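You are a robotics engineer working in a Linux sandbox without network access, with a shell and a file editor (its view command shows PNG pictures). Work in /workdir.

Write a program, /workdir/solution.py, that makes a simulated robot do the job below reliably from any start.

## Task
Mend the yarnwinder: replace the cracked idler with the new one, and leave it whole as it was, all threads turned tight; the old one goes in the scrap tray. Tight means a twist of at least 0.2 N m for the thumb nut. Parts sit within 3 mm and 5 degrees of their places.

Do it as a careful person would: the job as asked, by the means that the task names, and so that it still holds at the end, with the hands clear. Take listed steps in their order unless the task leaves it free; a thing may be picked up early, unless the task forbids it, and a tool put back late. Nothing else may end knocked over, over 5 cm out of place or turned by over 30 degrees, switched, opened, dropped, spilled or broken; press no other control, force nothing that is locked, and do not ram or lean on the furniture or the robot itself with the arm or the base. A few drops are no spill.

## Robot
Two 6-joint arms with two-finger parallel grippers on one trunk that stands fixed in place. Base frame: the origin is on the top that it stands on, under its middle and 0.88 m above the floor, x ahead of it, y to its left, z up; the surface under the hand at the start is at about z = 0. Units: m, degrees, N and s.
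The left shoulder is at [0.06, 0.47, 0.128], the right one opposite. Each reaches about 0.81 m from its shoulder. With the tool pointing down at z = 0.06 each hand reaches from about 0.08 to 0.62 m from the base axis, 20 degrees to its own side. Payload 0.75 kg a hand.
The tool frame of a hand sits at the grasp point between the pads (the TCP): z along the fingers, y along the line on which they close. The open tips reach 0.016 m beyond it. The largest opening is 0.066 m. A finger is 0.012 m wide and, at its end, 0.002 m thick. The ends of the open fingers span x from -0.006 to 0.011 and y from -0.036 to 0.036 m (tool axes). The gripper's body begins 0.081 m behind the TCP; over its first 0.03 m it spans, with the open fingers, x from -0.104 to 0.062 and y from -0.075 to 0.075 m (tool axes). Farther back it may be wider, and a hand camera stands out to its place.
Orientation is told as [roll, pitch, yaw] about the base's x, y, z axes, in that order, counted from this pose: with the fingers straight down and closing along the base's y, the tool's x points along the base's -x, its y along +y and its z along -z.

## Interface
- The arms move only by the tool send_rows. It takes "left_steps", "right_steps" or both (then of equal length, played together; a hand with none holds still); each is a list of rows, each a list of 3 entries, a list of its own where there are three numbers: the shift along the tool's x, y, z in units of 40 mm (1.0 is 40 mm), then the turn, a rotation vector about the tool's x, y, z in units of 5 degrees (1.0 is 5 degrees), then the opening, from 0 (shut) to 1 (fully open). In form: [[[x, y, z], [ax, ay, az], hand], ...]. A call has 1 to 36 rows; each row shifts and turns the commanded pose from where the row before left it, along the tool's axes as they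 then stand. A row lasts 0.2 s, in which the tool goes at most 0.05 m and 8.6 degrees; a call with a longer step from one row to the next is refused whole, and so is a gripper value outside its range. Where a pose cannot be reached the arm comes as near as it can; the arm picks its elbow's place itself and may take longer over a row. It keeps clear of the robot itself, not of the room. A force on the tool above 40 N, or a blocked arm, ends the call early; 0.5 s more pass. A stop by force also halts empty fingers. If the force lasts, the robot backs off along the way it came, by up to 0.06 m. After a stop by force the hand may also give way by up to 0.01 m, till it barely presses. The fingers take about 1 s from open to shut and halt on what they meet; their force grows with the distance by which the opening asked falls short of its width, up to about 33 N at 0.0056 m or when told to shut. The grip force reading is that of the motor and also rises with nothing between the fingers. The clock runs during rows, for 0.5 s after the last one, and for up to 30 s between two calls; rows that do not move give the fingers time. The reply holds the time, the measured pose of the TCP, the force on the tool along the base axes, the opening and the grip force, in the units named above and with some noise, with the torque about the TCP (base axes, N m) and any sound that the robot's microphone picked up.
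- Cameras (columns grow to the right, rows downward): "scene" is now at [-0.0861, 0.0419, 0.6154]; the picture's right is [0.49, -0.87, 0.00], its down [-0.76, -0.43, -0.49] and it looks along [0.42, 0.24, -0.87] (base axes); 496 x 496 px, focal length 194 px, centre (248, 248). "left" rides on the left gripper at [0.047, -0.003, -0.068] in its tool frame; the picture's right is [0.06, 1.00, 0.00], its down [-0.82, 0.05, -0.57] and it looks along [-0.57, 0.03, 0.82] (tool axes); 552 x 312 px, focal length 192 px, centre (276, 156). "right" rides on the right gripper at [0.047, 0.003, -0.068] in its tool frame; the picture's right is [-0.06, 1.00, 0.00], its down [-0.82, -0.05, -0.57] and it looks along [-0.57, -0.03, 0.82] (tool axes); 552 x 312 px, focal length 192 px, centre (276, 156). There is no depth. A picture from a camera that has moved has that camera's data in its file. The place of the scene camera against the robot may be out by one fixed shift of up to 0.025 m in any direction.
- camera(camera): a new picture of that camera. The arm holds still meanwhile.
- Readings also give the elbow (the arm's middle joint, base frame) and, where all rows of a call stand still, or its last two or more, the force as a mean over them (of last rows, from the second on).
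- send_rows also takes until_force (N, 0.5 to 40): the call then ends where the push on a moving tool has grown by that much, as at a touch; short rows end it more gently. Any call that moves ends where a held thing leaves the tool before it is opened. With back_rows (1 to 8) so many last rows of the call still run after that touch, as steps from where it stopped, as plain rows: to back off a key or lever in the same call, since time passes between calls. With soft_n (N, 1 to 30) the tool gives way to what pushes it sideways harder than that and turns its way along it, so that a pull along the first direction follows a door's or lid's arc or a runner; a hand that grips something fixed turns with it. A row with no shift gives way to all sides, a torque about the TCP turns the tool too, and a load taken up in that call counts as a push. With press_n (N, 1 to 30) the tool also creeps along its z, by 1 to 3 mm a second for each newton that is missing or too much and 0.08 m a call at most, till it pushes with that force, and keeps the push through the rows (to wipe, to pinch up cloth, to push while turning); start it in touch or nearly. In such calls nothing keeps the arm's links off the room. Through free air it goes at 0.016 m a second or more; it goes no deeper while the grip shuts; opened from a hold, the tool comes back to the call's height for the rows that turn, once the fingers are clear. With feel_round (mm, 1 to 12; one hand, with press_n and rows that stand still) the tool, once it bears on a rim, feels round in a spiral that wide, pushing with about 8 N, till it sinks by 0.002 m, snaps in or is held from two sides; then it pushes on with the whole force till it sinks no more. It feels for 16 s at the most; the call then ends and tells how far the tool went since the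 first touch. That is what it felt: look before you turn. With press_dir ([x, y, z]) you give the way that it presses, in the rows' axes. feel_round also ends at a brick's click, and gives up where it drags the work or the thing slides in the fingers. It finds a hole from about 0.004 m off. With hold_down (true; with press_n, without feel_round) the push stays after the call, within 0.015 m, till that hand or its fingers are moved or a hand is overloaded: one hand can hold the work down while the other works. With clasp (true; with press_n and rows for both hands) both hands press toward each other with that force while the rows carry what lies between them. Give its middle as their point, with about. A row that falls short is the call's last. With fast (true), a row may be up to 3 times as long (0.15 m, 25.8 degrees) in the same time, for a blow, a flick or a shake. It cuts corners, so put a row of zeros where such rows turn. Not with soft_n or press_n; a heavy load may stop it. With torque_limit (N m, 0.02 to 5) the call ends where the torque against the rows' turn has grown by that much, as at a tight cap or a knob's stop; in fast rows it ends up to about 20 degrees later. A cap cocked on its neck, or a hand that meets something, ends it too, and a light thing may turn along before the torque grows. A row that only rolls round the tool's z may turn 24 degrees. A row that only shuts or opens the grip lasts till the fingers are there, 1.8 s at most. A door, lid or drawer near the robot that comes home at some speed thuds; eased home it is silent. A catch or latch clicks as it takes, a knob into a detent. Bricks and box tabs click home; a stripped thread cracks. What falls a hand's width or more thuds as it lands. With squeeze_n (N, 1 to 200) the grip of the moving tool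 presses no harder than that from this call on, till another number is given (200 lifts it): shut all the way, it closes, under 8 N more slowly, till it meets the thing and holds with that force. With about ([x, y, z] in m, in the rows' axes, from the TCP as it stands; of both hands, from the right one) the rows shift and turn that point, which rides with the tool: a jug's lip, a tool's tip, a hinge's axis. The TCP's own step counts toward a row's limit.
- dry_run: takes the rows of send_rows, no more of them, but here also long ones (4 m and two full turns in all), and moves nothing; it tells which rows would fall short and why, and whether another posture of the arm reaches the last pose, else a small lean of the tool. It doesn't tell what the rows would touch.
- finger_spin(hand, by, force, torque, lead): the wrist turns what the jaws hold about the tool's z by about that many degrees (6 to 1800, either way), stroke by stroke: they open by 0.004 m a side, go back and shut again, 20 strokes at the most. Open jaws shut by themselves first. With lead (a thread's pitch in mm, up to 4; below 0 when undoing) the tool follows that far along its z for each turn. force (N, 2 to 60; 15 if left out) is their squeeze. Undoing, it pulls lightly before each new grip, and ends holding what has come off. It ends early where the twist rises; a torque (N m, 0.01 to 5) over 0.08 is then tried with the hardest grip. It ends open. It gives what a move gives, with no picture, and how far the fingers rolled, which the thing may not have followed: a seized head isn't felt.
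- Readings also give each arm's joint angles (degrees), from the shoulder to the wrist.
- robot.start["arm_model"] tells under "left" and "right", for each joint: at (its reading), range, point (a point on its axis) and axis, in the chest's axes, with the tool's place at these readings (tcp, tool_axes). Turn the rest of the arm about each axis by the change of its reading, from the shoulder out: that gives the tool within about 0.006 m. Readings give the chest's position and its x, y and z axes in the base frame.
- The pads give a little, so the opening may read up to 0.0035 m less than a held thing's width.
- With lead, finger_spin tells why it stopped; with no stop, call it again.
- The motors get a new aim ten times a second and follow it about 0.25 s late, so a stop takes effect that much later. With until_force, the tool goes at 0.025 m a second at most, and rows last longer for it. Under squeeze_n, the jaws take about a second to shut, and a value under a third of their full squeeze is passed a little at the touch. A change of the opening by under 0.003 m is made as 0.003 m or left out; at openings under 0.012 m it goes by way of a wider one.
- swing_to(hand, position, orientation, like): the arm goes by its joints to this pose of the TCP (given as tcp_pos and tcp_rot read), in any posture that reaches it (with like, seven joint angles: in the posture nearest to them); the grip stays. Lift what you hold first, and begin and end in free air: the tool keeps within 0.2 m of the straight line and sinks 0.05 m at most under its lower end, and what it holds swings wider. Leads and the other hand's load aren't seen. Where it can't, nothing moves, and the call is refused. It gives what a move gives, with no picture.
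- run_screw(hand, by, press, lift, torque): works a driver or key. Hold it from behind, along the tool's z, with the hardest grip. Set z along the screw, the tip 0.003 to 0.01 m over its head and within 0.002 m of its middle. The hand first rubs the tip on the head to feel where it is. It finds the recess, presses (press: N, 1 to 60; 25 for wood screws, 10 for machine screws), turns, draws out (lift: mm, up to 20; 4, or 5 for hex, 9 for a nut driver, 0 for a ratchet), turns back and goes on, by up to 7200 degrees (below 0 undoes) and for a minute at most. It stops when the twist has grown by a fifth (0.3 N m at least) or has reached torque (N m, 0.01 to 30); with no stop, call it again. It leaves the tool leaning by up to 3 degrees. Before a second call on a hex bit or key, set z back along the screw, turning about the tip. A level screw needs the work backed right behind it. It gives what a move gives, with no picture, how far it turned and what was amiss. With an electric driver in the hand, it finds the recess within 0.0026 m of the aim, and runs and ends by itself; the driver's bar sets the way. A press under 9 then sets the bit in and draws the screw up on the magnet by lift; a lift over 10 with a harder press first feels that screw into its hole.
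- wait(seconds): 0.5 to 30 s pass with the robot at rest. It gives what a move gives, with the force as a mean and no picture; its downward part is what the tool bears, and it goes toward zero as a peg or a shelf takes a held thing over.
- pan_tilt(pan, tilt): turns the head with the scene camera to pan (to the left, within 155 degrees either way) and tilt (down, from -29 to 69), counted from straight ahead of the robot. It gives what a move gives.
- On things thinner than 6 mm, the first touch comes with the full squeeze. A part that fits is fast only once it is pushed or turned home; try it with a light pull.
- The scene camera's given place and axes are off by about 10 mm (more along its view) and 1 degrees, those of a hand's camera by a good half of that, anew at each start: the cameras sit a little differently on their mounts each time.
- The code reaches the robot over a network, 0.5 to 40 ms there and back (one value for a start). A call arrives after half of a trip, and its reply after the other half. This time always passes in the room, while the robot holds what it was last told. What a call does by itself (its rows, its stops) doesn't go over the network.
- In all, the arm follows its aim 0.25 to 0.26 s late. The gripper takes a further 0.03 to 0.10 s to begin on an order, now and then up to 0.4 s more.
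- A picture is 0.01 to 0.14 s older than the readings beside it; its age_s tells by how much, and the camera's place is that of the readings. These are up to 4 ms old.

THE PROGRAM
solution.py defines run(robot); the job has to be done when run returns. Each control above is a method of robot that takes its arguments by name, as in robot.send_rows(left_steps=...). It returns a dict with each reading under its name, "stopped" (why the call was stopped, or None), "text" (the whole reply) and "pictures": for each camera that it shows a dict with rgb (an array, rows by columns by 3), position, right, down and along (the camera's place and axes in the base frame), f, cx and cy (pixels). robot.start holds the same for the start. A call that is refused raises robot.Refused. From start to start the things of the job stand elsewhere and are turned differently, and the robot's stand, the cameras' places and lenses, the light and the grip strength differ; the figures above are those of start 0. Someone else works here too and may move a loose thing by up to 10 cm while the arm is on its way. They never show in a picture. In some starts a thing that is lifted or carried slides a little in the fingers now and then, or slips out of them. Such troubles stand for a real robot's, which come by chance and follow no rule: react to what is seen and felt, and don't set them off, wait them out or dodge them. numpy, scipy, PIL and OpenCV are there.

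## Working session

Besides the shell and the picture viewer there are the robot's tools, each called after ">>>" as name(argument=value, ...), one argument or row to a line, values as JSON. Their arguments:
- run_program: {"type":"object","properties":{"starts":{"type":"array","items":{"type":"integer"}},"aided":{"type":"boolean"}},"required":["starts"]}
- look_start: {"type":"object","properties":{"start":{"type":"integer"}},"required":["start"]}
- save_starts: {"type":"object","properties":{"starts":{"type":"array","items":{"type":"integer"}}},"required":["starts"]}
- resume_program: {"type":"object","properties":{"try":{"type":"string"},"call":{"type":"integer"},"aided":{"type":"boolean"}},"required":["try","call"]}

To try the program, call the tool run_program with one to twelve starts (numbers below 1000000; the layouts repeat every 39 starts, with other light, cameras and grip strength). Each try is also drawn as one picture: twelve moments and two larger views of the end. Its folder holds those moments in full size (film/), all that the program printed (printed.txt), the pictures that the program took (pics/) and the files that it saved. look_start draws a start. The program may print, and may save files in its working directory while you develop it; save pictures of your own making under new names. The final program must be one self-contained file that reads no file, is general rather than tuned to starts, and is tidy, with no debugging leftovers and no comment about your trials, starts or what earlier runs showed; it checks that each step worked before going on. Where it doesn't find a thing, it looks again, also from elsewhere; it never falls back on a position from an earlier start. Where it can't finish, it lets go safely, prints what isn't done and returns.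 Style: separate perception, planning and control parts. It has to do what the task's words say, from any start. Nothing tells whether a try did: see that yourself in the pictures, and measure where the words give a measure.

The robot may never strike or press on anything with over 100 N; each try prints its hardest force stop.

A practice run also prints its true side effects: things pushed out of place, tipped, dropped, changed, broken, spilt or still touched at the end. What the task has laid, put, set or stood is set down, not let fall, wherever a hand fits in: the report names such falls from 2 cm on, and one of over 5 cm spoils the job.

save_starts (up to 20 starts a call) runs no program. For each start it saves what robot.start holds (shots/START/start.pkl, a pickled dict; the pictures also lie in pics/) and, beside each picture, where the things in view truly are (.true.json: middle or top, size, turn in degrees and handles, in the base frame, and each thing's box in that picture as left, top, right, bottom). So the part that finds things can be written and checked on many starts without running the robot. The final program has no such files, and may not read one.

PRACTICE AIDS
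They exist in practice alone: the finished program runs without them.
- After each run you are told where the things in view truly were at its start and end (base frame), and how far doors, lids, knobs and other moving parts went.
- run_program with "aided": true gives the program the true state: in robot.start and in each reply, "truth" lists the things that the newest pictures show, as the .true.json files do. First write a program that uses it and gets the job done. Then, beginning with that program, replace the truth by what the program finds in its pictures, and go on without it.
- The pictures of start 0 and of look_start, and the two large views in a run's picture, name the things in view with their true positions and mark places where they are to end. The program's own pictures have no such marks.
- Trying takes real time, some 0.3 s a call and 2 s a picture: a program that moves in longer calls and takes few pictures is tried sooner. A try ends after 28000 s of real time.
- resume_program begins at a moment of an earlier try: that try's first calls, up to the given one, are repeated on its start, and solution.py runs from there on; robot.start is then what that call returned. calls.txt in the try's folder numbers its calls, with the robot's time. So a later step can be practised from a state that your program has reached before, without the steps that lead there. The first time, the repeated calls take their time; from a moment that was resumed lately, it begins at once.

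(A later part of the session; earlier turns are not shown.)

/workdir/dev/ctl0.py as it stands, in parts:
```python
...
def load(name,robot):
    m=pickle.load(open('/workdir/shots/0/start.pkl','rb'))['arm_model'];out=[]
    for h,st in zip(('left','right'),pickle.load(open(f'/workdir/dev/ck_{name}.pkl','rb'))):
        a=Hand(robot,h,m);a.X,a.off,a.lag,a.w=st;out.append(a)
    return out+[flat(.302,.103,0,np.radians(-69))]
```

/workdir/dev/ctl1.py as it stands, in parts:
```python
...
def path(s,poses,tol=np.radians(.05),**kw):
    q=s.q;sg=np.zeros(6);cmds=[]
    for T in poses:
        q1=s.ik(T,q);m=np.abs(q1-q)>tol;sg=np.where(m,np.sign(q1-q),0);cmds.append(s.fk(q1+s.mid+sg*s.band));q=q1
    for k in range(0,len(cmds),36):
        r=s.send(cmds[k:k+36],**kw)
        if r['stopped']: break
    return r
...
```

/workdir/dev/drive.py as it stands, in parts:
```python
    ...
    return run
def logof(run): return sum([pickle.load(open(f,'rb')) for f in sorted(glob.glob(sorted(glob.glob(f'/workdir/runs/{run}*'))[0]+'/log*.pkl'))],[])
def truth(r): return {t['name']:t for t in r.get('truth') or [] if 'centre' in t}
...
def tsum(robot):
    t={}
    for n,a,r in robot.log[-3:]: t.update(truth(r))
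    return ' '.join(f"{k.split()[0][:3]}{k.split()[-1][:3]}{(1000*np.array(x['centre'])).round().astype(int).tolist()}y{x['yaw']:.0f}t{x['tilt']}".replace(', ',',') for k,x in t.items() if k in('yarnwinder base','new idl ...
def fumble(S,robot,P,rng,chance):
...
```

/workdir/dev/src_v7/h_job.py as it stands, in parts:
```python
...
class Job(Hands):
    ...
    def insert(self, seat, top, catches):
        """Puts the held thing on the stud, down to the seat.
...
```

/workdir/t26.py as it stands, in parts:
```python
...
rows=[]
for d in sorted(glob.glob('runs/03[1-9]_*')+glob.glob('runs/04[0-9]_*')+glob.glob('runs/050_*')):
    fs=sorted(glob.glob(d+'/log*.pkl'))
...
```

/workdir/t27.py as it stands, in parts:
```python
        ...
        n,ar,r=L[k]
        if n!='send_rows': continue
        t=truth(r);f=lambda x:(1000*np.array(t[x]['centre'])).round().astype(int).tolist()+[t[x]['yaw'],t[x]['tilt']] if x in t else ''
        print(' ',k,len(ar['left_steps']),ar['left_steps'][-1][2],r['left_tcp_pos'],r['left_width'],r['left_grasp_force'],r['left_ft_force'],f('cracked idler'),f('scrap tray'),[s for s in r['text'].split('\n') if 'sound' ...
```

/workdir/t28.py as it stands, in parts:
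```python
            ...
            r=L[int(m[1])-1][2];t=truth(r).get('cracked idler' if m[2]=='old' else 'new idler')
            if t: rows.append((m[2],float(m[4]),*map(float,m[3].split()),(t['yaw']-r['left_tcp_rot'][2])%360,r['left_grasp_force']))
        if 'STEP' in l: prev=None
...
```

```bash
cd /workdir && cat src/*.py > solution.py && cat > t30.py <<'EOF'
import sys; sys.path.insert(0,'dev')
from drive import *
rows=[];other=[]
for d in sorted(glob.glob('runs/057_*')):
    L=sum([pickle.load(open(f,'rb')) for f in sorted(glob.glob(d+'/log*.pkl'))],[]);last=None
    for k,(n,a,r) in enumerate(L):
        if n!='send_rows': continue
        if last is not None:
            t0,t1=truth(last),truth(r);I,T='new idler','scrap tray'
            if all(x in t for x in (I,T) for t in (t0,t1)) and np.linalg.norm(np.subtract(t0[I]['centre'][:2],t0[T]['centre'][:2]))<.03 and last['left_tcp_pos'][2]<.05:
                v=lambda t,x:np.r_[1000*np.array(t[x]['centre']),t[x]['yaw'],t[x]['tilt']]
                di,dt=v(t1,I)-v(t0,I),v(t1,T)-v(t0,T);y=np.radians(t0[T]['yaw']);R=np.array([[np.cos(y),np.sin(y)],[-np.sin(y),np.cos(y)]])
                off=R@(v(t0,I)-v(t0,T))[:2];di[:2]=R@di[:2];dt[:2]=R@dt[:2]
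                os_=[s[2] for s in a['left_steps']];rel=last['left_width']<.053 and r['left_width']>.056
                row=dict(run=d[14:],k=k,w=1000*last['left_width'],off=off,di=di,dt=dt,z=v(t0,I)[2],grip=1000*last['left_tcp_pos'][2]-v(t0,I)[2],relyaw=(t0[I]['yaw']-last['left_tcp_rot'][2])%30,trayyaw=(t0[T]['yaw']-last['left_tcp_rot'][2]+90)%180-90,ity=(t0[I]['yaw']-t0[T]['yaw'])%30,n=len(os_),o=os_[-1],F=r['left_ft_force'],txt=[s for s in r['text'].split('\n') if 'heard' in s])
                if rel: rows.append(row)
                elif np.abs(dt[:3]).max()>3.2 or abs(di[4])>5: other.append(row)
        last=r
pickle.dump(rows,open('/tmp/tray.pkl','wb'))
ev=lambda r:max(np.abs(r['di'][:2]).max(),np.abs(r['dt'][:3]).max())>2.4 or abs(r['di'][4])>5
f=lambda r:print(r['run'],r['k'],'n',r['n'],'o',round(r['o'],2),'w',round(r['w'],1),'z',r['z'],'grip',round(r['grip'],1),'off',r['off'].round(),'ry',round(r['relyaw']),'ity',round(r['ity']),'ty',round(r['trayyaw']),'di',r['di'].round(),'dt',r['dt'].round(),*r['txt'])
print(len(rows),'releases',sum(map(ev,rows)),'events')
for r in rows:
    if ev(r): f(r)
print('other calls')
for r in other: f(r)
E=np.array([ev(r) for r in rows])
for name,x in (('w',[r['w'] for r in rows]),('relyaw',[r['relyaw'] for r in rows]),('ity',[r['ity'] for r in rows]),('offlong',[abs(r['off'][0]) for r in rows]),('offshort',[abs(r['off'][1]) for r in rows]),('z',[r['z'] for r in rows])):
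    x=np.array(x);o=np.argsort(x,kind='stable');print(name,[f'{x[p].mean():.1f}:{E[p].sum()}' for p in np.array_split(o,8)])
EOF
OMP_NUM_THREADS=1 python3 t30.py
```

```text
362 releases 14 events
111 81 n 4 o 0.9 w 50.9 z 12.0 grip 12.0 off [-3. -1.] ry 18 ity 26 ty 82 di [-3. -1.  0. -5.  0.] dt [3. 2. 0. 2. 0.]
160 125 n 20 o 0.9 w 48.6 z 12.0 grip 8.6 off [1. 0.] ry 6 ity 11 ty 85 di [-1. -0.  0.  0.  0.] dt [-3. -1.  0.  0.  0.]
22 140 n 20 o 0.9 w 47.0 z 12.0 grip 12.2 off [0. 0.] ry 14 ity 13 ty -89 di [ 1. -7.  0.  7.  0.] dt [-1. -8.  0.  0.  0.]
22 392 n 20 o 0.9 w 47.8 z 14.0 grip 12.2 off [-2. -1.] ry 20 ity 17 ty -87 di [ 1. -2. -2. -2.  0.] dt [-7.  1.  0. -1.  0.]
374 251 n 20 o 0.9 w 47.4 z 15.0 grip 12.2 off [-0. -2.] ry 5 ity 15 ty 80 di [  3.   5.  -3. 190. 180.] dt [0. 0. 0. 0. 0.]
374 355 n 20 o 0.9 w 46.8 z 15.0 grip 13.9 off [-2.  3.] ry 11 ity 19 ty 82 di [  -6.   31.   10.   44. -144.] dt [  2.  16.   0. -10.   0.]
391 304 n 20 o 0.9 w 48.4 z 16.0 grip 12.3 off [2. 2.] ry 8 ity 11 ty 87 di [-2.  1.  3.  9. 16.] dt [11.  7.  0.  5.  0.]
418 197 n 20 o 0.9 w 47.7 z 15.0 grip 11.3 off [-1.  1.] ry 14 ity 17 ty 87 di [ 0. -1. -3. -2.  0.] dt [-8.  0.  0.  0.  0.]
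418 205 n 20 o 0.9 w 46.6 z 12.0 grip 11.0 off [-2. -1.] ry 8 ity 14 ty 84 di [ 1. -4.  0. 20.  0.] dt [-8.  0.  0. -2.  0.]
524 131 n 20 o 0.9 w 47.0 z 12.0 grip 9.4 off [-1. -1.] ry 20 ity 11 ty -81 di [-3.  2.  0.  0.  0.] dt [-1. -0.  0.  0.  0.]
532 314 n 20 o 0.9 w 46.8 z 12.0 grip 8.0 off [ 6. -2.] ry 17 ity 12 ty -85 di [  3. -18.  19.  -3.  90.] dt [ 3. -4.  0. -4.  0.]
64 64 n 16 o 0.9 w 48.9 z 12.0 grip 10.3 off [ 1. -1.] ry 28 ity 27 ty -89 di [   1.    0.    0. -326.    0.] dt [-5.  1.  0.  1.  0.]
64 170 n 16 o 0.9 w 48.9 z 17.0 grip 9.8 off [-1.  2.] ry 4 ity 2 ty -88 di [ -6.  -5.   7. 124. 149.] dt [1. 1. 0. 0. 0.]
70 137 n 4 o 0.9 w 51.1 z 12.0 grip 14.4 off [-3.  0.] ry 19 ity 20 ty 89 di [-2.  1.  7. -1. 17.] dt [4. 1. 0. 1. 0.]
other calls
111 82 n 1 o 0.9 w 59.8 z 12.0 grip 12.1 off [-9. -3.] ry 13 ity 19 ty 84 di [-5.  1.  0.  0.  0.] dt [-5.  1.  0.  0.  0.]
111 182 n 4 o 0.75 w 48.3 z 17.0 grip 12.0 off [ 1. -1.] ry 7 ity 16 ty 81 di [-0.  7. -5. -4.  0.] dt [-0.  6.  0. -1.  0.]
391 305 n 13 o 0.9 w 59.5 z 19.0 grip 9.7 off [-11.  -3.] ry 17 ity 15 ty -88 di [ -2.  -1.  -7.   0. -16.] dt [0. 0. 0. 0. 0.]
524 267 n 4 o 0.74 w 47.4 z 17.0 grip 12.3 off [ 0. -1.] ry 13 ity 15 ty 88 di [  2.  -9.  -5. -19.   0.] dt [ 1. -8.  0.  2.  0.]
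532 161 n 4 o 0.0 w 59.2 z 12.0 grip 8.0 off [-1. -0.] ry 27 ity 20 ty -83 di [ 1. -1.  0. -2.  0.] dt [-5. -0.  0.  0.  0.]
532 179 n 4 o 0.0 w 59.6 z 12.0 grip 7.9 off [-1. -0.] ry 19 ity 18 ty -89 di [-1. -0.  0. -2.  0.] dt [-6. -0.  0.  0.  0.]
64 171 n 13 o 0.9 w 59.5 z 24.0 grip 3.3 off [-8. -5.] ry 8 ity 6 ty -88 di [ -5.   1. -12.   3.  31.] dt [0. 0. 0. 0. 0.]
70 138 n 13 o 0.9 w 59.1 z 19.0 grip 7.5 off [-9.  1.] ry 18 ity 18 ty 90 di [ -2.  -0.  -7.  -1. -17.] dt [0. 0. 0. 0. 0.]
w ['46.8:5', '47.3:1', '47.6:1', '47.9:1', '48.2:1', '49.2:3', '50.3:0', '51.1:2']
relyaw ['3.3:2', '7.9:3', '11.1:1', '13.6:2', '16.2:1', '18.4:2', '21.4:2', '26.2:1']
ity ['3.7:1', '10.0:2', '11.7:1', '13.4:3', '15.0:1', '16.2:0', '17.4:2', '22.1:4']
offlong ['0.0:1', '0.4:1', '0.9:1', '1.0:1', '1.3:3', '1.9:1', '2.4:3', '4.1:3']
offshort ['0.0:2', '0.2:0', '0.7:4', '0.9:1', '1.1:1', '1.5:3', '2.1:2', '3.2:1']
z ['12.0:2', '12.0:1', '12.0:0', '12.0:2', '12.0:0', '13.2:4', '15.3:3', '16.9:2']
```

```bash
cd /workdir && python3 - <<'EOF'
import pickle,glob,numpy as np
np.set_printoptions(precision=1,suppress=True,linewidth=200)
R=[]
for f in sorted(glob.glob('runs/057_*/out.pkl')):
    for n,o in enumerate(pickle.load(open(f,'rb'))):
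        v,w,dz,dx,h,F,z,di,dt,note=o;e=bool(note) or max(np.abs(di[:2]).max(),np.abs(dt[:3]).max())>2.5 or abs(di[4])>5
        R.append((v,w,dz,dx,h,F,e))
        if e: print(f[14:-8],n,v,*np.round([w,dz,dx,h,F,z],1),note[50:80])
for v in 'ACD': print(v,sum(r[0]==v for r in R),sum(r[0]==v and r[6] for r in R))
A=np.array([r[1:] for r in R],float)
for k,name in enumerate(('w','dz','dx','h','F')):
    o=np.argsort(A[:,k]);print(name,[f'{A[p,k].mean():.1f}:{int(A[p,5].sum())}' for p in np.array_split(o,8)])
o=np.argsort(A[:,1]);print('w by dz',[f'{A[p,1].mean():.1f}:{A[p,0].mean():.1f}' for p in np.array_split(o,6)])
o=np.argsort(A[:,2]);print('w by dx',[f'{A[p,2].mean():.1f}:{A[p,0].mean():.1f}' for p in np.array_split(o,6)])
print(np.histogram(A[:,0],np.arange(46.4,49.6,.2))[0])
T=pickle.load(open('/tmp/tray.pkl','rb'));T=[r for r in T if r['w']<49.3]
x=np.array([[r['relyaw'],r['w']] for r in T]);o=np.argsort(x[:,0]);print('w by yaw',[f'{x[p,0].mean():.0f}:{x[p,1].mean():.1f}' for p in np.array_split(o,10)])
EOF
sed -i "s#glob.glob('runs/03\[1-9\]_\*')+glob.glob('runs/04\[0-9\]_\*')+glob.glob('runs/050_\*')#glob.glob('runs/057_*')#" t26.py && OMP_NUM_THREADS=1 python3 t26.py | head -4
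```

```text
111 1 C 48.3 0.1 -0.4 1.3 19.9 12.0 
160 3 A 48.6 -1.2 -0.7 0.0 13.5 12.0 
22 3 A 47.0 0.8 -0.7 -0.3 17.3 12.0 
22 32 D 47.8 0.9 0.3 -0.3 18.7 14.0 
374 17 D 47.4 -0.6 -0.4 -0.4 14.9 15.0 
374 29 D 46.8 0.9 0.2 -0.2 13.2 14.0 
391 23 D 48.4 0.1 0.1 -1.3 22.4 15.0 
418 11 D 47.7 -0.9 1.4 -0.4 17.1 14.0 
418 12 A 46.6 0.2 -0.3 -0.2 17.8 12.0 
524 3 A 47.0 0.7 -0.8 -0.3 20.6 12.0 
524 19 C 47.4 1.0 -0.6 1.0 16.0 12.0  the held thing left the tool;
526 7 C 48.1 0.3 -0.6 -0.5 10.7 12.0  the held thing left the tool;
526 16 C 47.7 0.6 -0.4 -0.5 15.3 12.0  the held thing left the tool;
526 34 C 47.7 -1.3 0.5 -0.3 14.9 12.0  the held thing left the tool;
532 5 D 47.6 -0.6 0.2 -0.2 19.2 15.0 
532 27 A 46.8 -1.4 -0.6 0.1 20.2 12.0 
64 11 D 48.9 0.7 1.0 0.3 17.3 16.0 
70 4 C 48.1 0.3 -0.3 4.0 19.9 12.0 
A 118 5
C 117 6
D 116 7
w ['46.8:4', '47.1:1', '47.4:2', '47.5:1', '47.7:4', '48.0:0', '48.2:2', '48.6:4']
dz ['-1.3:3', '-1.0:1', '-0.6:2', '-0.3:0', '-0.0:2', '0.3:3', '0.6:3', '0.9:4']
dx ['-0.7:5', '-0.4:5', '-0.2:1', '0.2:4', '0.6:1', '1.0:1', '1.4:1', '1.8:0']
h ['-0.5:3', '-0.3:6', '-0.2:1', '-0.1:2', '0.0:2', '1.0:3', '2.7:0', '3.7:1']
F ['13.3:4', '15.5:3', '16.6:1', '17.6:3', '18.3:0', '18.9:2', '20.0:4', '22.1:1']
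w by dz ['-1.3:47.6', '-0.8:47.7', '-0.3:47.6', '0.0:47.7', '0.4:47.6', '0.8:47.7']
w by dx ['-0.7:47.5', '-0.3:47.6', '0.1:47.7', '0.7:47.6', '1.3:47.8', '1.7:47.7']
[ 0 17 46 29 47 39 46 30 46 27 14  0  9  1  0  0]
w by yaw ['2:48.1', '7:47.8', '9:47.8', '12:47.5', '14:47.4', '16:47.3', '18:47.2', '20:47.5', '23:47.9', '27:48.2']
table 21 moved 1
   057_start524 43 new 47.0 12 [0, -1, -4, -1, 9, 0]   7.5
tray 249 moved 127
   057_start111 90 new 47.4 15 [0, 1, -3, 1, 1, 0] [0, 0, 0, 0, 0, 0] [-1.0, -4.0] -0.1Exception ignored on flushing sys.stdout:
BrokenPipeError: [Errno 32] Broken pipe
```

```bash
cd /workdir && ls && wc -l src/*.py && cat src/*.py | diff - solution.py && echo same && grep -n "GRIPS" -A 12 src/b_models.py | head -60
```

```text
dev
mont.py
pics
plot.py
runs
shots
solution.py
src
start0
t1.py
t10.py
t11.py
t12.py
t13.py
t14.py
t15.py
t16.py
t17.py
t18.py
t19.py
t2.py
t20.py
t21.py
t22.py
t23.py
t24.py
t25.py
t26.py
t27.py
t28.py
t29.py
t3.py
t30.py
t31.py
t32.py
t33.py
t34.py
t35.py
t36.py
t37.py
t4.py
t5.py
t6.py
t7.py
t8.py
t9.py
v
  146 src/a_geometry.py
  178 src/b_models.py
  130 src/c_pictures.py
  233 src/d_world.py
  189 src/e_lookout.py
  192 src/f_planner.py
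  123 src/g_arm.py
  459 src/h_job.py
 1650 total
same
175:GRIPS = {"nut": Grip(0, 21, 26.5, 0.54, 0.5), "cover": Grip(-12.4, 61.5, 53, 1, 4.4), "crank": Grip(0, 88, 21, 0.6, 0),
176-         "old idler": Grip(1.6, 19.5, 50, 1, 0.4), "new idler": Grip(1.6, 19.5, 50, 1, 0.4)}
177-
178-
```

```bash
cd /workdir && cat src/a_geometry.py src/b_models.py
```

```text
"""Mends the yarnwinder with the left arm.

The thumb nut comes off, the wheel cover is lifted together with the wheels, crank and cone (the
"works") and stood on the scrap tray, the idlers are swapped, and all goes back in reverse order.

Lengths are in mm and poses are 4 x 4 matrices. The winder's frame has its origin on the table under
the idler's stud, with x toward the cone.
"""
import contextlib
import itertools
from collections import namedtuple

import cv2
import numpy as np
from scipy.spatial import ConvexHull
from scipy.spatial.transform import Rotation


class Failed(Exception):
    """A step could not be done."""


class Upset(Failed):
    """Something is not as expected, and the step has to begin anew."""


# ======================================================================================================
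# Geometry
# ======================================================================================================

FINGERS_DOWN = np.diag([-1.0, 1.0, -1.0, 1.0])


def frame(rot=np.eye(3), pos=(0, 0, 0)):
    pose = np.eye(4)
    pose[:3, :3], pose[:3, 3] = rot, pos
    return pose


def flat(x=0, y=0, z=0, yaw=0):
    cos, sin = np.cos(np.radians(yaw)), np.sin(np.radians(yaw))
    return frame([[cos, -sin, 0], [sin, cos, 0], [0, 0, 1]], (x, y, z))


def leant(angle):
    """A pose with its z leaning toward x."""
    return frame(Rotation.from_euler("y", angle, degrees=True).as_matrix())


def yaw_of(pose):
    return np.degrees(np.arctan2(pose[1, 0], pose[0, 0]))


def lean_of(tool):
    """How far the hand leans the way its camera looks."""
    return np.degrees(np.arcsin(np.clip(tool[2, 0], -1, 1)))


def levelled(pose):
    """The pose on the table right under this one."""
    return flat(pose[0, 3], pose[1, 3], 0, yaw_of(pose))


def above(place, z, x=0, y=0, yaw=0, lean=0):
    """Tool pose with the fingers down over a place; the camera looks along the place's x."""
    return place @ flat(x, y, z, yaw) @ leant(lean) @ FINGERS_DOWN


def place_under(tool):
    return levelled(tool @ FINGERS_DOWN)


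def wrapped(angle):
    return (angle + 180) % 360 - 180


def inverse(pose):
    return frame(pose[:3, :3].T, -pose[:3, :3].T @ pose[:3, 3])


def carried(pose, points):
    return np.asarray(points) @ pose[:3, :3].T + pose[:3, 3]


def turn_of(rot):
    return Rotation.from_matrix(rot).as_rotvec()


def nudged(pose, step):
    """The pose after a shift and a turn (rotation vector) in its own axes."""
    return pose @ frame(Rotation.from_rotvec(step[3:]).as_matrix(), step[:3])


def step_between(start, end):
    change = inverse(start) @ end
    return np.r_[change[:3, 3], turn_of(change[:3, :3])]


def line_between(start, end, shift, turn=5.0):
    """Poses on the straight way to end, at most shift mm and turn degrees apart."""
    step = step_between(start, end)
    count = int(np.ceil(max(1, np.linalg.norm(step[:3]) / shift, np.degrees(np.linalg.norm(step[3:])) / turn)))
    return [nudged(start, step * k / count) for k in range(1, count + 1)]


def grid(xs, ys):
    return np.stack(np.meshgrid(xs, ys), -1).reshape(-1, 2)


class Chain:
    """Kinematics of one arm."""

    JOINTS = [0, 1, 3, 4, 5, 6]

    def __init__(self, model, chest):
        self.rest = np.radians(model["at"])[self.JOINTS]
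        self.points = 1000 * (np.array(model["point"])[self.JOINTS] + chest)
        self.axes = np.array(model["axis"], float)[self.JOINTS]
        self.axes /= np.linalg.norm(self.axes, axis=1, keepdims=True)
        self.tool = frame(Rotation.from_matrix(np.transpose(model["tool_axes"])).as_matrix(),
                          1000 * (np.array(model["tcp"]) + chest))

    def forward(self, joints):
        """The tool's pose, and each joint's twist (velocity at the origin, axis) as a column."""
        link, twists = np.eye(4), []
        turns = Rotation.from_rotvec(self.axes * (joints - self.rest)[:, None]).as_matrix()
        for point, axis, turn in zip(self.points, self.axes, turns):
            twists.append((carried(link, point), link[:3, :3] @ axis))
            link = link @ frame(turn, point - turn @ point)
        points, axes = np.transpose(twists, (1, 0, 2))
        return link @ self.tool, np.c_[np.cross(points, axes), axes].T

    def pose(self, joints):
        return self.forward(joints)[0]

    def solve(self, goal, joints):
        for _ in range(30):
            pose, twists = self.forward(joints)
            turn = turn_of(goal[:3, :3] @ pose[:3, :3].T)
            step = np.linalg.solve(twists, np.r_[goal[:3, 3] - pose[:3, 3] - np.cross(turn, pose[:3, 3]), turn])
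            joints = joints + step / max(1, 3 * np.abs(step).max())
            if np.abs(step).max() < 1e-5:
                return joints
        raise Upset("a pose is out of the arm's reach")


# ======================================================================================================
# Perception: shapes and colours of the things
# ======================================================================================================

PAINTS = {
    "any": (128, 128, 128), "table": (95, 165, 152), "base": (64, 100, 118), "base side": (46, 84, 96),
    "cover": (163, 174, 145), "cover side": (126, 143, 116), "cone": (146, 164, 147), "red": (160, 68, 66),
    "red side": (96, 45, 40), "knob": (150, 145, 100), "brass": (100, 84, 32), "black": (34, 42, 38),
    "hole": (62, 68, 54), "white": (195, 216, 201), "brown": (82, 69, 49), "yellow": (172, 173, 116),
    "tray": (108, 51, 49), "brass side": (92, 92, 44),
}
SCATTER = {"brass": (1.4, 2.5, 1.6), "brass side": (2, 2, 1.8)}     # where a paint varies more than most
PAINT = {name: index for index, name in enumerate(PAINTS)}


class Hull:
    """A convex solid. Its lines, pairs of end points, are the edges to look for in a picture."""

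    rough = 0.15            # how far its edges may lie off the true ones

    def __init__(self, corners, side, top=None, lines=()):
        self.corners, self.lines = np.array(corners, float), np.array(lines, float).reshape(-1, 2, 3)
        self.planes = np.unique(ConvexHull(self.corners).equations.round(6), axis=0)
        self.side, self.top = PAINT[side], PAINT[top or side]

    def hit(self, eye, rays):
        slope = rays @ self.planes[:, :3].T
        depth = -(self.planes[:, :3] @ eye + self.planes[:, 3]) / np.where(slope == 0, 1e-12, slope)
        entry = np.where(slope < 0, depth, -np.inf)
        near, far = entry.max(1), np.where(slope >= 0, depth, np.inf).min(1)
        paint = np.where(self.planes[entry.argmax(1), 2] > 0.7, self.top, self.side)
        return np.where((near < far) & (near > 0), near, np.inf), paint

    def edges(self, eye, spacing):
        """Points on the edges, each with its tangent."""
        return np.vstack([np.zeros((0, 6))] + [points_along(start, end, spacing) for start, end in self.lines])


class Round:
    """An upright cylinder or cone frustum. edges names those to look for: foot, top and sides."""

    def __init__(self, x, heights, radii, side, top=None, edges="foot top sides", rough=Hull.rough):
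        self.rough = rough
        self.x, self.heights, self.radii = x, np.array(heights, float), np.ones(2) * radii
        self.side, self.top, self.sought = PAINT[side], PAINT[top or side], edges.split()
        self.taper = (self.radii[1] - self.radii[0]) / (self.heights[1] - self.heights[0])
        self.corners = np.vstack([self.rim(end, 12)[:, :3] for end in (0, 1)])

    def rim(self, end, count):
        angles = np.arange(count) * 2 * np.pi / count
        cos, sin, radius = np.cos(angles), np.sin(angles), self.radii[end]
        return np.c_[self.x + radius * cos, radius * sin, np.full(count, self.heights[end]), -sin, cos, 0 * cos]

    def hit(self, eye, rays):
        off, radius = eye[:2] - (self.x, 0), self.radii[0] + self.taper * (eye[2] - self.heights[0])
        a = (rays[:, :2] ** 2).sum(1) - (self.taper * rays[:, 2]) ** 2
        b = rays[:, :2] @ off - radius * self.taper * rays[:, 2]
        end = int(eye[2] > self.heights[1])
        with np.errstate(all="ignore"):
            wall = (-b - np.sqrt(b * b - a * (off @ off - radius ** 2))) / a
            z = eye[2] + wall * rays[:, 2]
            wall = np.where((wall > 0) & (z >= self.heights[0]) & (z <= self.heights[1]), wall, np.inf)
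            cap = (self.heights[end] - eye[2]) / rays[:, 2]
            inside = np.linalg.norm(off + cap[:, None] * rays[:, :2], axis=1) < self.radii[end]
            cap = np.where(inside & (cap > 0), cap, np.inf)
        return np.minimum(wall, cap), np.where(cap < wall, self.top, self.side)

    def edges(self, eye, spacing):
        """Points on the rims and on the outline as seen from eye, each with its tangent."""
        found = [self.rim(end, max(12, int(2 * np.pi * self.radii[end] / spacing)))
                 for end, name in enumerate(("foot", "top")) if name in self.sought]
        off, radius = eye[:2] - (self.x, 0), self.radii[0] + self.taper * (eye[2] - self.heights[0])
        if "sides" in self.sought and np.linalg.norm(off) > abs(radius):
            for angle in np.arctan2(off[1], off[0]) + np.array([-1, 1]) * np.arccos(radius / np.linalg.norm(off)):
                ends = np.c_[self.x + self.radii * np.cos(angle), self.radii * np.sin(angle), self.heights]
                found.append(points_along(*ends, spacing))
        return np.vstack([np.zeros((0, 6))] + found)


class Squashed:
    """A soft solid, pressed narrower along y."""

    def __init__(self, solid, factor):
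        self.solid, self.scale, self.rough = solid, np.array([1, factor, 1]), solid.rough
        self.corners = solid.corners * self.scale

    def hit(self, eye, rays):
        return self.solid.hit(eye / self.scale, rays / self.scale)

    def edges(self, eye, spacing):
        return self.solid.edges(eye / self.scale, spacing) * np.tile(self.scale, 2)


def points_along(start, end, spacing):
    count = max(1, int(np.linalg.norm(end - start) / spacing))
    return np.c_[start + np.outer((np.arange(count) + 0.5) / count, end - start), np.tile(end - start, (count, 1))]


def box(xs, ys, zs, side, top=None, lines=None):
    corners = list(itertools.product(xs, ys, zs))
    if lines is None:
        lines = [(corners[k], corners[k | bit]) for k in range(8) for bit in (1, 2, 4) if not k & bit]
    return Hull(corners, side, top, lines)


def spot(x, z, radius, paint):
    """A round patch or hole in a level face."""
    return Round(x, (z, z + 0.05), radius, paint, edges="top")


def idler_shape(tyre, hub):
    return [Round(0, (0, 1.1), (26, 27), tyre, edges=""), Round(0, (1.1, 14), 27, tyre),
            Round(0, (14, 15.5), (27, 25), tyre, edges=""), spot(0, 15.5, 18.5, hub), spot(0, 15.55, 5.6, "hole")]


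def tray_shape():
    solids = [box((-45, 45), (-32, 32), (0, TRAY_FLOOR), "tray", lines=())]
    for yaw in (0, 90, 180, 270):
        foot, rim, half = (36, 37.5, 48) if yaw % 180 else (49.4, 49.9, 35.5)
        faces = [(foot, 0), (rim, 28)]
        corners = [(x - inward, y, z) for x, z in faces for inward in (0, 4) for y in (-half, half)]
        lines = [((x, 10 - half, z), (x, half - 10, z)) for x, z in faces]
        solids.append(Hull(carried(flat(yaw=yaw), corners), "tray", lines=carried(flat(yaw=yaw), lines)))
    return solids


def finger_shape(width):
    """Both fingers in the tool's frame, at this opening."""
    blade = np.array([(6.2, -0.1, 16.85), (-3.5, -0.1, 16.85), (-26.9, 6.4, -47), (6.2, 2.2, 16.85),
                      (15.5, 22.8, -30), (-3.5, 2.2, 16.85), (-26.9, 25, -47), (15.5, 5, -30), (14, 7, -60),
                      (14, 25, -60)])
    knuckle = np.array([(x, y, z) for x, z in ((14, -28), (24, -41), (28, -50), (26, -60), (8, -60)) for y in (5, 24)])
    rail = np.array(list(itertools.product((-20, 20), (0, 75 - width / 2), (-81, -60))))
    solids = []
    for side in (-1, 1):
        corners, *others = [(part + (1.8, width / 2, 0)) * (1, side, 1) for part in (blade, knuckle, rail)]
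        solids.append(Hull(corners, "black", lines=corners[[(0, 1), (1, 2), (3, 4)], :]))
        solids += [Hull(part, "any") for part in others]
    return solids


DRIVE_X, SPINDLE_X = -55.4, 47.0    # the shafts, along the winder
BASE_TOP, IDLER_SEAT, STUD_TOP, COVER_FOOT, COVER_TOP = 24.0, 27.0, 66.5, 46.0, 55.0
SHAFT_FOOT, THREAD_TOP, STUD_SHOULDER, TRAY_FLOOR = 9.0, 62.3, 54.0, 4.0
SEATS = {"nut": THREAD_TOP, "old idler": IDLER_SEAT, "new idler": IDLER_SEAT}       # where they rest loose on the stud

SHAPES = {
    "base": [box((-109.5, 130.5), (-48, 48), (0, BASE_TOP), "base side", "base"),
             box((-101.2, -90), (-27, 27), (BASE_TOP, 45.8), "base side", "base"),
             box((79.1, 90.5), (-27, 27), (BASE_TOP, 45.8), "base side", "base"),
             spot(DRIVE_X, BASE_TOP, 4.4, "black"), spot(SPINDLE_X, BASE_TOP, 4.4, "black"),
             Round(0, (BASE_TOP, 26.2), 9, "brass", edges="foot top"),
             Round(0, (26.2, STUD_SHOULDER), 4, "any", edges=""),
             Round(0, (STUD_SHOULDER, STUD_TOP), 3, "any", edges=""),
             Round(115, (BASE_TOP, 100), 2, "any", edges=""), Round(115, (100, 117), 8, "any", edges="")],
    "cover": [box((-101.5, 90.5), (-27, 27), (COVER_FOOT, COVER_TOP), "cover side", "cover"),
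              spot(0, COVER_TOP, 5.7, "hole")],
    "crank": [Round(0, (SHAFT_FOOT, 27), 4, "any", edges=""), Round(0, (27, 43), 27, "any", edges=""),
              Round(0, (56, 86), 11, "red side", "red"), box((-55.5, 0), (-7, 7), (80, 86), "red side", "red"),
              Round(-47.5, (86, 115), 8.1, "knob", edges="sides")],
    "cone": [Round(0, (SHAFT_FOOT, 27), 4, "any", edges=""), Round(0, (27, 43), 19, "any", edges=""),
             Round(0, (57, 60), 24, "cone", edges="top"), Round(0, (60, 65), (24, 17.6), "cone", edges=""),
             Round(0, (65, 136), (17.6, 14.55), "cone"), Round(0, (136, 140.5), (14.55, 12.3), "cone", edges="top")],
    "nut": [Round(0, (0, 3.6), 9, "any", edges=""), Round(0, (3.6, 13.5), 13.4, "brass side", "brass", rough=0.6),
            Round(0, (13.5, 13.55), 4.3, "any", edges="")],
    "old idler": idler_shape("brown", "yellow"),
    "new idler": idler_shape("black", "white"),
    "tray": tray_shape(),
}

PERIODS = {"tray": 180, "nut": 1, "cone": 1, "old idler": 1, "new idler": 1}    # degrees; 1 for what is round

FULL_OPENING = 66.0
Grip = namedtuple("Grip", "x z width opening weight")   # the TCP in the thing's frame, the held width, the opening, N
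GRIPS = {"nut": Grip(0, 21, 26.5, 0.54, 0.5), "cover": Grip(-12.4, 61.5, 53, 1, 4.4), "crank": Grip(0, 88, 21, 0.6, 0),
         "old idler": Grip(1.6, 19.5, 50, 1, 0.4), "new idler": Grip(1.6, 19.5, 50, 1, 0.4)}
```

```bash
cd /workdir && cat src/h_job.py
```

```text
# ======================================================================================================
# Control: the job
# ======================================================================================================

class Hands:
    """Finding, taking and placing things."""

    BORNE = 18              # N upward as read, more than the joints' friction gives

    def __init__(self, robot):
        start = robot.start
        chain = Chain(start["arm_model"]["left"], start["chest position"])
        mount = inverse(pose_read(start, "left")) @ camera_pose(start["pictures"]["left"])
        self.robot, self.world = robot, World(chain, mount, camera_pose(start["pictures"]["scene"]))
        self.arm, self.lookout = Arm(robot, self.world), Lookout(robot, self.world)
        self.planner, self.astray = Planner(self.world, self.lookout.table), None

    def travel(self, goal):
        for leg in self.planner.route(goal):
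            self.arm.follow(leg)

    def rise(self, by):
        self.arm.move(flat(z=by) @ self.arm.pose, 8, free=False)

    def calibrate(self, view):
        """Measures the hand camera's place, with this view behind the fingers or else with others."""
        for view in [view] + self.planner.lookouts(self.world.base):
            self.travel(self.planner.view(view))
            sights = []
            for opening in (0.54, 1):
                self.arm.grip(opening)
                sights.append((self.lookout.picture(), self.arm.width))
            if self.lookout.find_fingers(*sights):
                return
        raise Failed("the hand's camera does not show the fingers")

    def locate(self, thing, view):
        """Finds a thing from this view, or else from higher up and from elsewhere."""
        for number, view in enumerate([view] + self.planner.lookouts(thing)):
            self.travel(self.planner.view(view))
            if self.lookout.find(thing, anywhere=number > 0):
                return
        raise Failed(f"the {thing.name} was not found")

    def look(self, thing, slack=0.5):
        if not self.lookout.confirm(self.lookout.picture(), thing, slack):
            raise Upset(f"the {thing.name} is not where it was")

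    def look_past(self, thing):
        """Looks at a thing under the held works, which the wrist turns aside for that."""
        centre = self.arm.aim
        for start, end in ((0, 35), (35, -35), (-35, 0)):
            self.arm.roll(centre, np.linspace(start, end, abs(end - start) // 5 + 1))
            if end:
                self.look(thing, 1)

    def grasp(self, thing, lift=0):
        return above(thing.pose, thing.grip.z + lift, thing.grip.x + thing.lean / 4, lean=thing.lean)

    def face(self, thing):
        """Chooses how the hand is to take a loose round thing, and turns the thing's frame that way."""
        thing.lean = 0
        if thing.period == 1 and thing.parent is None:
            yaw, thing.lean, _ = self.planner.approach(thing)
            thing.local = thing.local @ flat(yaw=yaw - yaw_of(thing.local))

    def reach(self, thing):
        """Brings the open fingers round a thing."""
        arm, whole = self.arm, self.world.base if thing.rides_on(self.world.base) else thing
        self.face(thing)
        self.locate(whole, self.grasp(thing, 100))
        self.face(thing)
        arm.grip(thing.grip.opening)
        self.travel(self.grasp(thing, 25))
        self.look(whole, 2)
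        arm.settle(self.grasp(thing, 22), 1.2)
        arm.move(self.grasp(thing), 6)
        self.centre(thing, whole)

    def centre(self, thing, whole):
        self.look(whole)
        self.arm.settle(self.grasp(thing))
        self.arm.relax()

    def lift(self, thing):
        """Shuts the fingers on a thing and lifts it a little."""
        arm, world = self.arm, self.world
        arm.grip(0)
        if abs(arm.width - thing.grip.width) > 5:
            arm.grip(thing.grip.opening)
            self.lose(thing)
            raise Upset(f"the fingers missed the {thing.name}")
        parent, local, start = thing.parent, thing.local, arm.pose
        world.attach(thing, world.hand, spread(1.5, 0.7, 1, thing.period > 1))
        arm.load = thing.grip.weight
        arm.move(flat(z=11) @ start, 3, free=False)
        if thing is world.cover:
            for part in (world.crank, world.cone):
                world.loosen(part, spread(0.5, 1.5, 2))
        picture = self.lookout.picture()
        slid = inverse(thing.local)[2, 3] - thing.grip.z
        if slid > 6 or parent is world.base and not self.lookout.winder_stayed(picture):
            arm.move(flat(z=max(slid, 0)) @ start, 3, free=False)
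            self.release(parent, local, spread(0.3 if parent else 5, 1), thing.grip.opening)
            raise Upset(f"the {thing.name} did not come away")

    def holding(self, place):
        """The tool pose that puts the held thing there."""
        return place @ inverse(self.world.held.local)

    def release(self, parent, local, deviations, opening=1):
        thing, self.arm.load = self.world.held, 0
        self.arm.relax()
        self.world.put(thing, parent, local, deviations)
        self.arm.ease_open(opening)

    def lower(self, place):
        """Lowers the held thing onto a place till it is borne. Gives its height over the place."""
        for depth in (3, 7, 11):
            self.arm.move(self.holding(place @ flat(z=-depth)), 2, free=False)
            height = self.world.held.pose[2, 3] - place[2, 3]
            if height > 2 - depth or self.arm.support > self.BORNE:
                break
        return height

    def set_down(self, place, parent=None, opening=1):
        """Stands the held thing on the place, which is given on the parent, and lets go."""
        thing, surface = self.world.held, place if parent is None else parent.pose @ place
        self.arm.move(self.holding(surface @ flat(z=5)), 5)
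        height = self.lower(surface)
        if height > 7:
            self.lookout.table.block(surface, 40, surface[2, 3] + height)
            raise Upset(f"something is under the {thing.name}")
        self.release(parent, place, spread(5, 0.1, 0.05), opening)
        self.rise(25)
        self.look(parent or thing, 2)
        if share([thing]) < 0.4:
            self.lose(thing)
            raise Upset(f"the {thing.name} is not where it was put")

    def lay_aside(self):
        spot = self.planner.free_spot()
        self.travel(self.holding(spot @ flat(z=20)))
        self.lookout.picture()
        self.set_down(spot)

    def lose(self, thing):
        """Notes that a thing has got away, most likely straight down."""
        self.astray, self.arm.load = thing, 0
        deviations = Lookout.LEANING if thing is self.world.cover else Lookout.STANDING
        self.world.put(thing, None, levelled(thing.pose), deviations)

    def recover(self):
        """After an upset: draws the hand back, and seeks a thing that has got away."""
        arm = self.arm
        if arm.stopped:
            self.planner.knocks.append(arm.pose)
        if arm.bereft:
            self.lose(self.world.held)
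        if not self.world.held and arm.opening == 0:
            arm.grip(1 if self.astray else np.clip((arm.width + 10) / FULL_OPENING, 0.6, 1))
        self.rise(np.clip(180 - arm.pose[2, 3], 1, 30))
        if self.astray:
            self.locate(self.astray, above(place_under(arm.pose), 160, -45))
            self.astray = None


class Job(Hands):
    """The steps of the repair. Each goes on from the state that it finds, so that it can be begun anew."""

    ATTEMPTS = 6
    STROKE = 20             # degrees each way; the fingers must miss the cone
    FIRM, TIGHT = 0.35, 0.45        # N m as read, of which the wrist's own friction is up to 0.15

    def survey(self):
        world, arm = self.world, self.arm
        if not world.base.known:
            self.lookout.begin()
        if np.linalg.norm(pose_read(self.robot.start, "right")[:2, 3] - world.base.pose[:2, 3]) < 400:
            self.robot.swing_to(hand="right", position=[0.3, -0.42, 0.33], orientation=[0, 0, 0])
        view = self.planner.view(above(world.base.pose, 265, -60))
        arm.swing(view)
        self.calibrate(view)
        self.locate(world.base, view)
        for x, z, yaw in ((-40, 220, 40), (-40, 220, -40), (-110, 170, 0)):
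            arm.move(self.planner.view(above(world.base.pose, z, x, yaw=yaw)), 25)
            self.look(world.base)
        self.crank_yaw = yaw_of(world.crank.seen_from(world.base))
        for thing, turn in ((world.tray, -25), (world.new, 25)):
            xy = thing.pose[:2, 3]
            self.locate(thing, above(flat(*xy, 0, self.planner.bearing(xy) + turn), 180, -30))
        self.lookout.map_from_head()

    def take(self, thing):
        if self.world.held is not thing:
            self.reach(thing)
            if thing is self.world.nut and thing.parent is self.world.base:
                self.undo_nut()
            self.lift(thing)
        if thing.lean:
            self.lay_aside()
            self.take(thing)

    # ---- the nut

    @property
    def nut_gap(self):
        return self.world.nut.local[2, 3] - COVER_TOP

    def roll_nut(self, centre, angles, openings=None):
        """Turns the wrist, which ends with the nut in the fingers. Gives the twist."""
        self.arm.roll(centre, angles, openings)
        if abs(self.arm.width - self.world.nut.grip.width) > 3:
            raise Upset("the fingers are not on the nut")
        return self.arm.twist

    def free_nut(self, centre):
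        self.arm.send([self.arm.aim] * 4 + [centre], [self.world.nut.grip.opening] * 5)

    def measure_nut(self):
        self.world.loosen(self.world.nut, spread(z=1.5))
        self.centre(self.world.nut, self.world.base)

    def strokes(self, sense, count):
        """Turns the nut, in with sense 1 and out with -1, and measures it again. Tells whether it got firm."""
        centre, angles = self.arm.aim, sense * self.STROKE * np.array([1, 0, -1, -1, 0, 1, 1, 1])
        openings = [self.world.nut.grip.opening] * 3 + [0] * 5
        firm = any(self.roll_nut(centre, angles, openings) > self.FIRM and sense > 0 for _ in range(count))
        self.free_nut(centre)
        self.measure_nut()
        return firm

    def undo_nut(self):
        for _ in range(12):
            last = self.nut_gap > THREAD_TOP - COVER_TOP - 0.8
            self.strokes(-1, 20 if last else 10)
            if last:
                return
        raise Failed("the nut does not come off")

    def tighten_nut(self):
        """Turns the nut in till it is tight, or till it is firm and the fingers slide on it again and again."""
        twists = []
        while max(twists, default=0) < self.TIGHT and sum(twist > self.FIRM for twist in twists) < 3:
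            if len(twists) > 30:
                raise Upset("the nut does not get tight")
            twists.append(self.wring())
            if twists[-1] > self.FIRM:
                self.measure_nut()
        if self.nut_gap > 2.5:
            raise Upset("the nut binds before it is down")
        print(f"The nut is tight at a reading of {max(twists):.2f} N m.")

    def wring(self):
        """One stroke in small steps, till the nut is tight or the fingers slide. Gives the greatest twist."""
        centre, angle, twist, most = self.arm.aim, -self.STROKE, 0, 0
        self.roll_nut(centre, [angle] * 5, [self.world.nut.grip.opening] + [0] * 4)
        while angle < self.STROKE and most < self.TIGHT and (most <= self.FIRM or twist > most - 0.07):
            angle = min(self.STROKE, angle + (10 if most < 0.25 else 3))
            twist = self.roll_nut(centre, [angle] * 3)
            most = max(most, twist)
        self.arm.roll(centre, [angle - 1.5])
        self.free_nut(centre)
        return most

    # ---- fitting parts

    def insert(self, seat, top, catches):
        """Puts the held thing on the stud, down to the seat.

        At the height top over the seat it meets the stud, and at each of the catches it may stick.
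        Each further attempt aims a little to another side.
        """
        arm, world, thing = self.arm, self.world, self.world.held
        aside, trim = np.zeros(2), np.zeros(2)

        def over(lift, x=0, y=0, yaw=0):
            return self.holding(world.base.pose @ flat(*(aside + trim + (x, y)), seat + lift, yaw))

        def off():
            return thing.seen_from(world.base)[:3, 3] - (*aside, seat)

        def come_to(catch):
            """Down in short steps, each of which makes up for how far the one before went aside."""
            for lift in np.arange(catch + 1, off()[2] - 1.2, 2.5)[::-1]:
                arm.move(over(lift), free=lift > top)
                trim[:] = np.clip(trim - 0.8 * off()[:2], -2.5, 2.5)

        def passes(catch):
            come_to(catch)
            phases = np.arange(12) * np.pi / 6
            circle = np.c_[np.cos(phases), np.sin(phases), world.laden * 2 * np.sin(2 * phases)]
            wiggles = [[over(catch - 6, *way) for way in size * circle] + [over(catch - 6)] for size in (0.8, 1.5, 2.2)]
            for way in [line_between(arm.pose, over(catch - 6), 2)] + wiggles:
                arm.follow(way, free=False)
                if off()[2] < max(catch - 3.6, 1.7):
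                    return True
            return False

        self.locate(world.base, over(max(55, top + 40)))
        for side in ((0, 0), (-1, 0), (1, 0), (0, -1), (0, 1)):
            aside[:], trim[:] = side, 0
            self.travel(over(top + 30))
            if not world.laden:
                self.look(world.base)
            arm.move(over(top + 8), 6)
            (self.look_past if world.laden else self.look)(world.base)
            arm.settle(over(top + 3), 0.45)
            if all(passes(catch) for catch in catches):
                break
        else:
            raise Upset(f"the {thing.name} does not go on")
        arm.move(over(-2), 3, free=False)
        self.release(world.base, flat(z=seat), spread(0.3, 3, 0.3, 0.3 * (thing.period > 1)), thing.grip.opening)
        self.look(world.base)
        if share([thing]) < 0.5:
            self.lose(thing)
        if self.astray or abs(thing.local[2, 3] - seat) > 1.5:
            raise Upset(f"the {thing.name} is not home")

    # ---- the steps

    def make_new_idler_handy(self):
        """Moves the new idler if it lies too near the pedestal or the place where the works are to stand."""
        if self.world.held is None and self.planner.leeway(self.planner.stance()) < 15:
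            self.reach(self.world.new)
            self.lift(self.world.new)
        if self.world.held:
            self.lay_aside()

    def remove_nut(self):
        self.take(self.world.nut)
        self.lay_aside()

    def park_works(self):
        arm, world = self.arm, self.world
        self.take(world.cover)
        self.locate(world.tray, self.holding(world.tray.pose @ self.planner.stance() @ flat(15, 0, 45)))
        stance = self.planner.stance()

        def over(lift, x=0):
            return self.holding(world.tray.pose @ stance @ flat(x, 0, lift))

        self.locate(world.tray, over(40, 15))
        self.travel(over(38))
        arm.settle(over(30), 1)
        if abs(self.lower(world.tray.pose @ stance)) > 4.5:
            raise Upset("the works do not come to stand on the tray")
        self.release(None, world.tray.pose @ stance, spread(3, 2, 2, 2))
        for part in (world.crank, world.cone):
            world.loosen(part, spread(1, 1.5, 4))
        self.rise(25)
        self.look(world.cover)

    def remove_old_idler(self):
        self.take(self.world.old)
        self.lay_aside()

    def fit_new_idler(self):
        self.take(self.world.new)
        self.insert(IDLER_SEAT, STUD_TOP - IDLER_SEAT, (STUD_TOP - IDLER_SEAT, STUD_SHOULDER - IDLER_SEAT))

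    def refit_works(self):
        self.take(self.world.cover)
        self.insert(0, STUD_TOP - COVER_FOOT, (BASE_TOP - SHAFT_FOOT, STUD_SHOULDER - COVER_FOOT))

    def set_crank(self):
        arm, world, crank = self.arm, self.world, self.world.crank
        for _ in range(5):
            self.locate(world.base, above(world.base.pose, 170, -110))
            self.lookout.find_crank()
            off = wrapped(yaw_of(crank.seen_from(world.base)) - self.crank_yaw)
            if abs(off) < 2:
                return
            self.reach(crank)
            centre = arm.aim
            arm.grip(0)
            arm.roll(centre, np.linspace(0, off, int(abs(off) / 4) + 2))
            arm.grip(crank.grip.opening)
            crank.local = crank.local @ flat(yaw=-off)
        raise Upset("the crank does not stay as it was")

    def refit_nut(self):
        nut = self.world.nut
        if nut.parent is self.world.base:
            self.reach(nut)
        else:
            self.take(nut)
            self.insert(THREAD_TOP, STUD_TOP - THREAD_TOP, (STUD_TOP - THREAD_TOP,))
            self.centre(nut, self.world.base)
        for _ in range(12):
            if self.nut_gap < 2 or self.strokes(1, int(np.clip((self.nut_gap - 1.6) * 7, 1, 10))):
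                return self.tighten_nut()
        raise Upset("the nut does not take the thread")

    @property
    def scrapped(self):
        return (np.abs(self.world.old.seen_from(self.world.tray)[:3, 3]) < (22, 9, TRAY_FLOOR + 3)).all()

    def scrap_old_idler(self):
        world = self.world
        if world.held is None and self.scrapped:
            for thing in (world.tray, world.old):
                self.locate(thing, above(place_under(self.arm.pose), 130))
            if self.scrapped:
                return
        self.take(world.old)
        places = [flat(z=TRAY_FLOOR, yaw=yaw) for yaw in (90, -90)]
        place = min(places, key=lambda place: abs(self.planner.turn(world.tray.pose @ place)))
        self.locate(world.tray, self.holding(world.tray.pose @ place @ flat(z=70)))
        self.travel(self.holding(world.tray.pose @ place @ flat(z=36)))
        self.look(world.tray, 2)
        self.set_down(place, world.tray, 0.9)

    def persist(self, step):
        for attempt in range(self.ATTEMPTS):
            try:
                if attempt:
                    self.recover()
                return step()
            except Upset as trouble:
                print(f"Beginning anew, because {trouble}.")
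        raise Failed("it went wrong again and again")

    def let_go(self):
        """Sets down what the hand holds, in its proper way if that works, and draws the hand clear."""
        for way in (self.park_works if self.world.laden else self.lay_aside, self.lower_here):
            if self.world.held and not self.arm.bereft:
                with contextlib.suppress(Failed, self.robot.Refused):
                    way()
        with contextlib.suppress(Failed, self.robot.Refused):
            self.rise(max(220 - self.arm.pose[2, 3], 1))

    def lower_here(self):
        arm = self.arm
        while arm.pose[2, 3] > 15:
            goal = flat(z=-8) @ arm.pose
            arm.move(goal, 4, free=False)
            if arm.miss(goal)[2] < -5:
                break
        self.release(None, self.world.held.pose, Lookout.STANDING)

    def steps(self):
        return [self.survey, self.make_new_idler_handy, self.remove_nut, self.park_works, self.remove_old_idler,
                self.fit_new_idler, self.refit_works, self.set_crank, self.refit_nut, self.scrap_old_idler,
                self.set_crank]


def run(robot):
    job = Job(robot)
    steps = job.steps()
    try:
        while steps:
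            job.persist(steps[0])
            steps.pop(0)
        print("The yarnwinder is mended.")
    except (Failed, robot.Refused) as trouble:
        print(f"Stopped, because {trouble}. Not done:", ", ".join(step.__name__.replace("_", " ") for step in steps))
    job.let_go()
```

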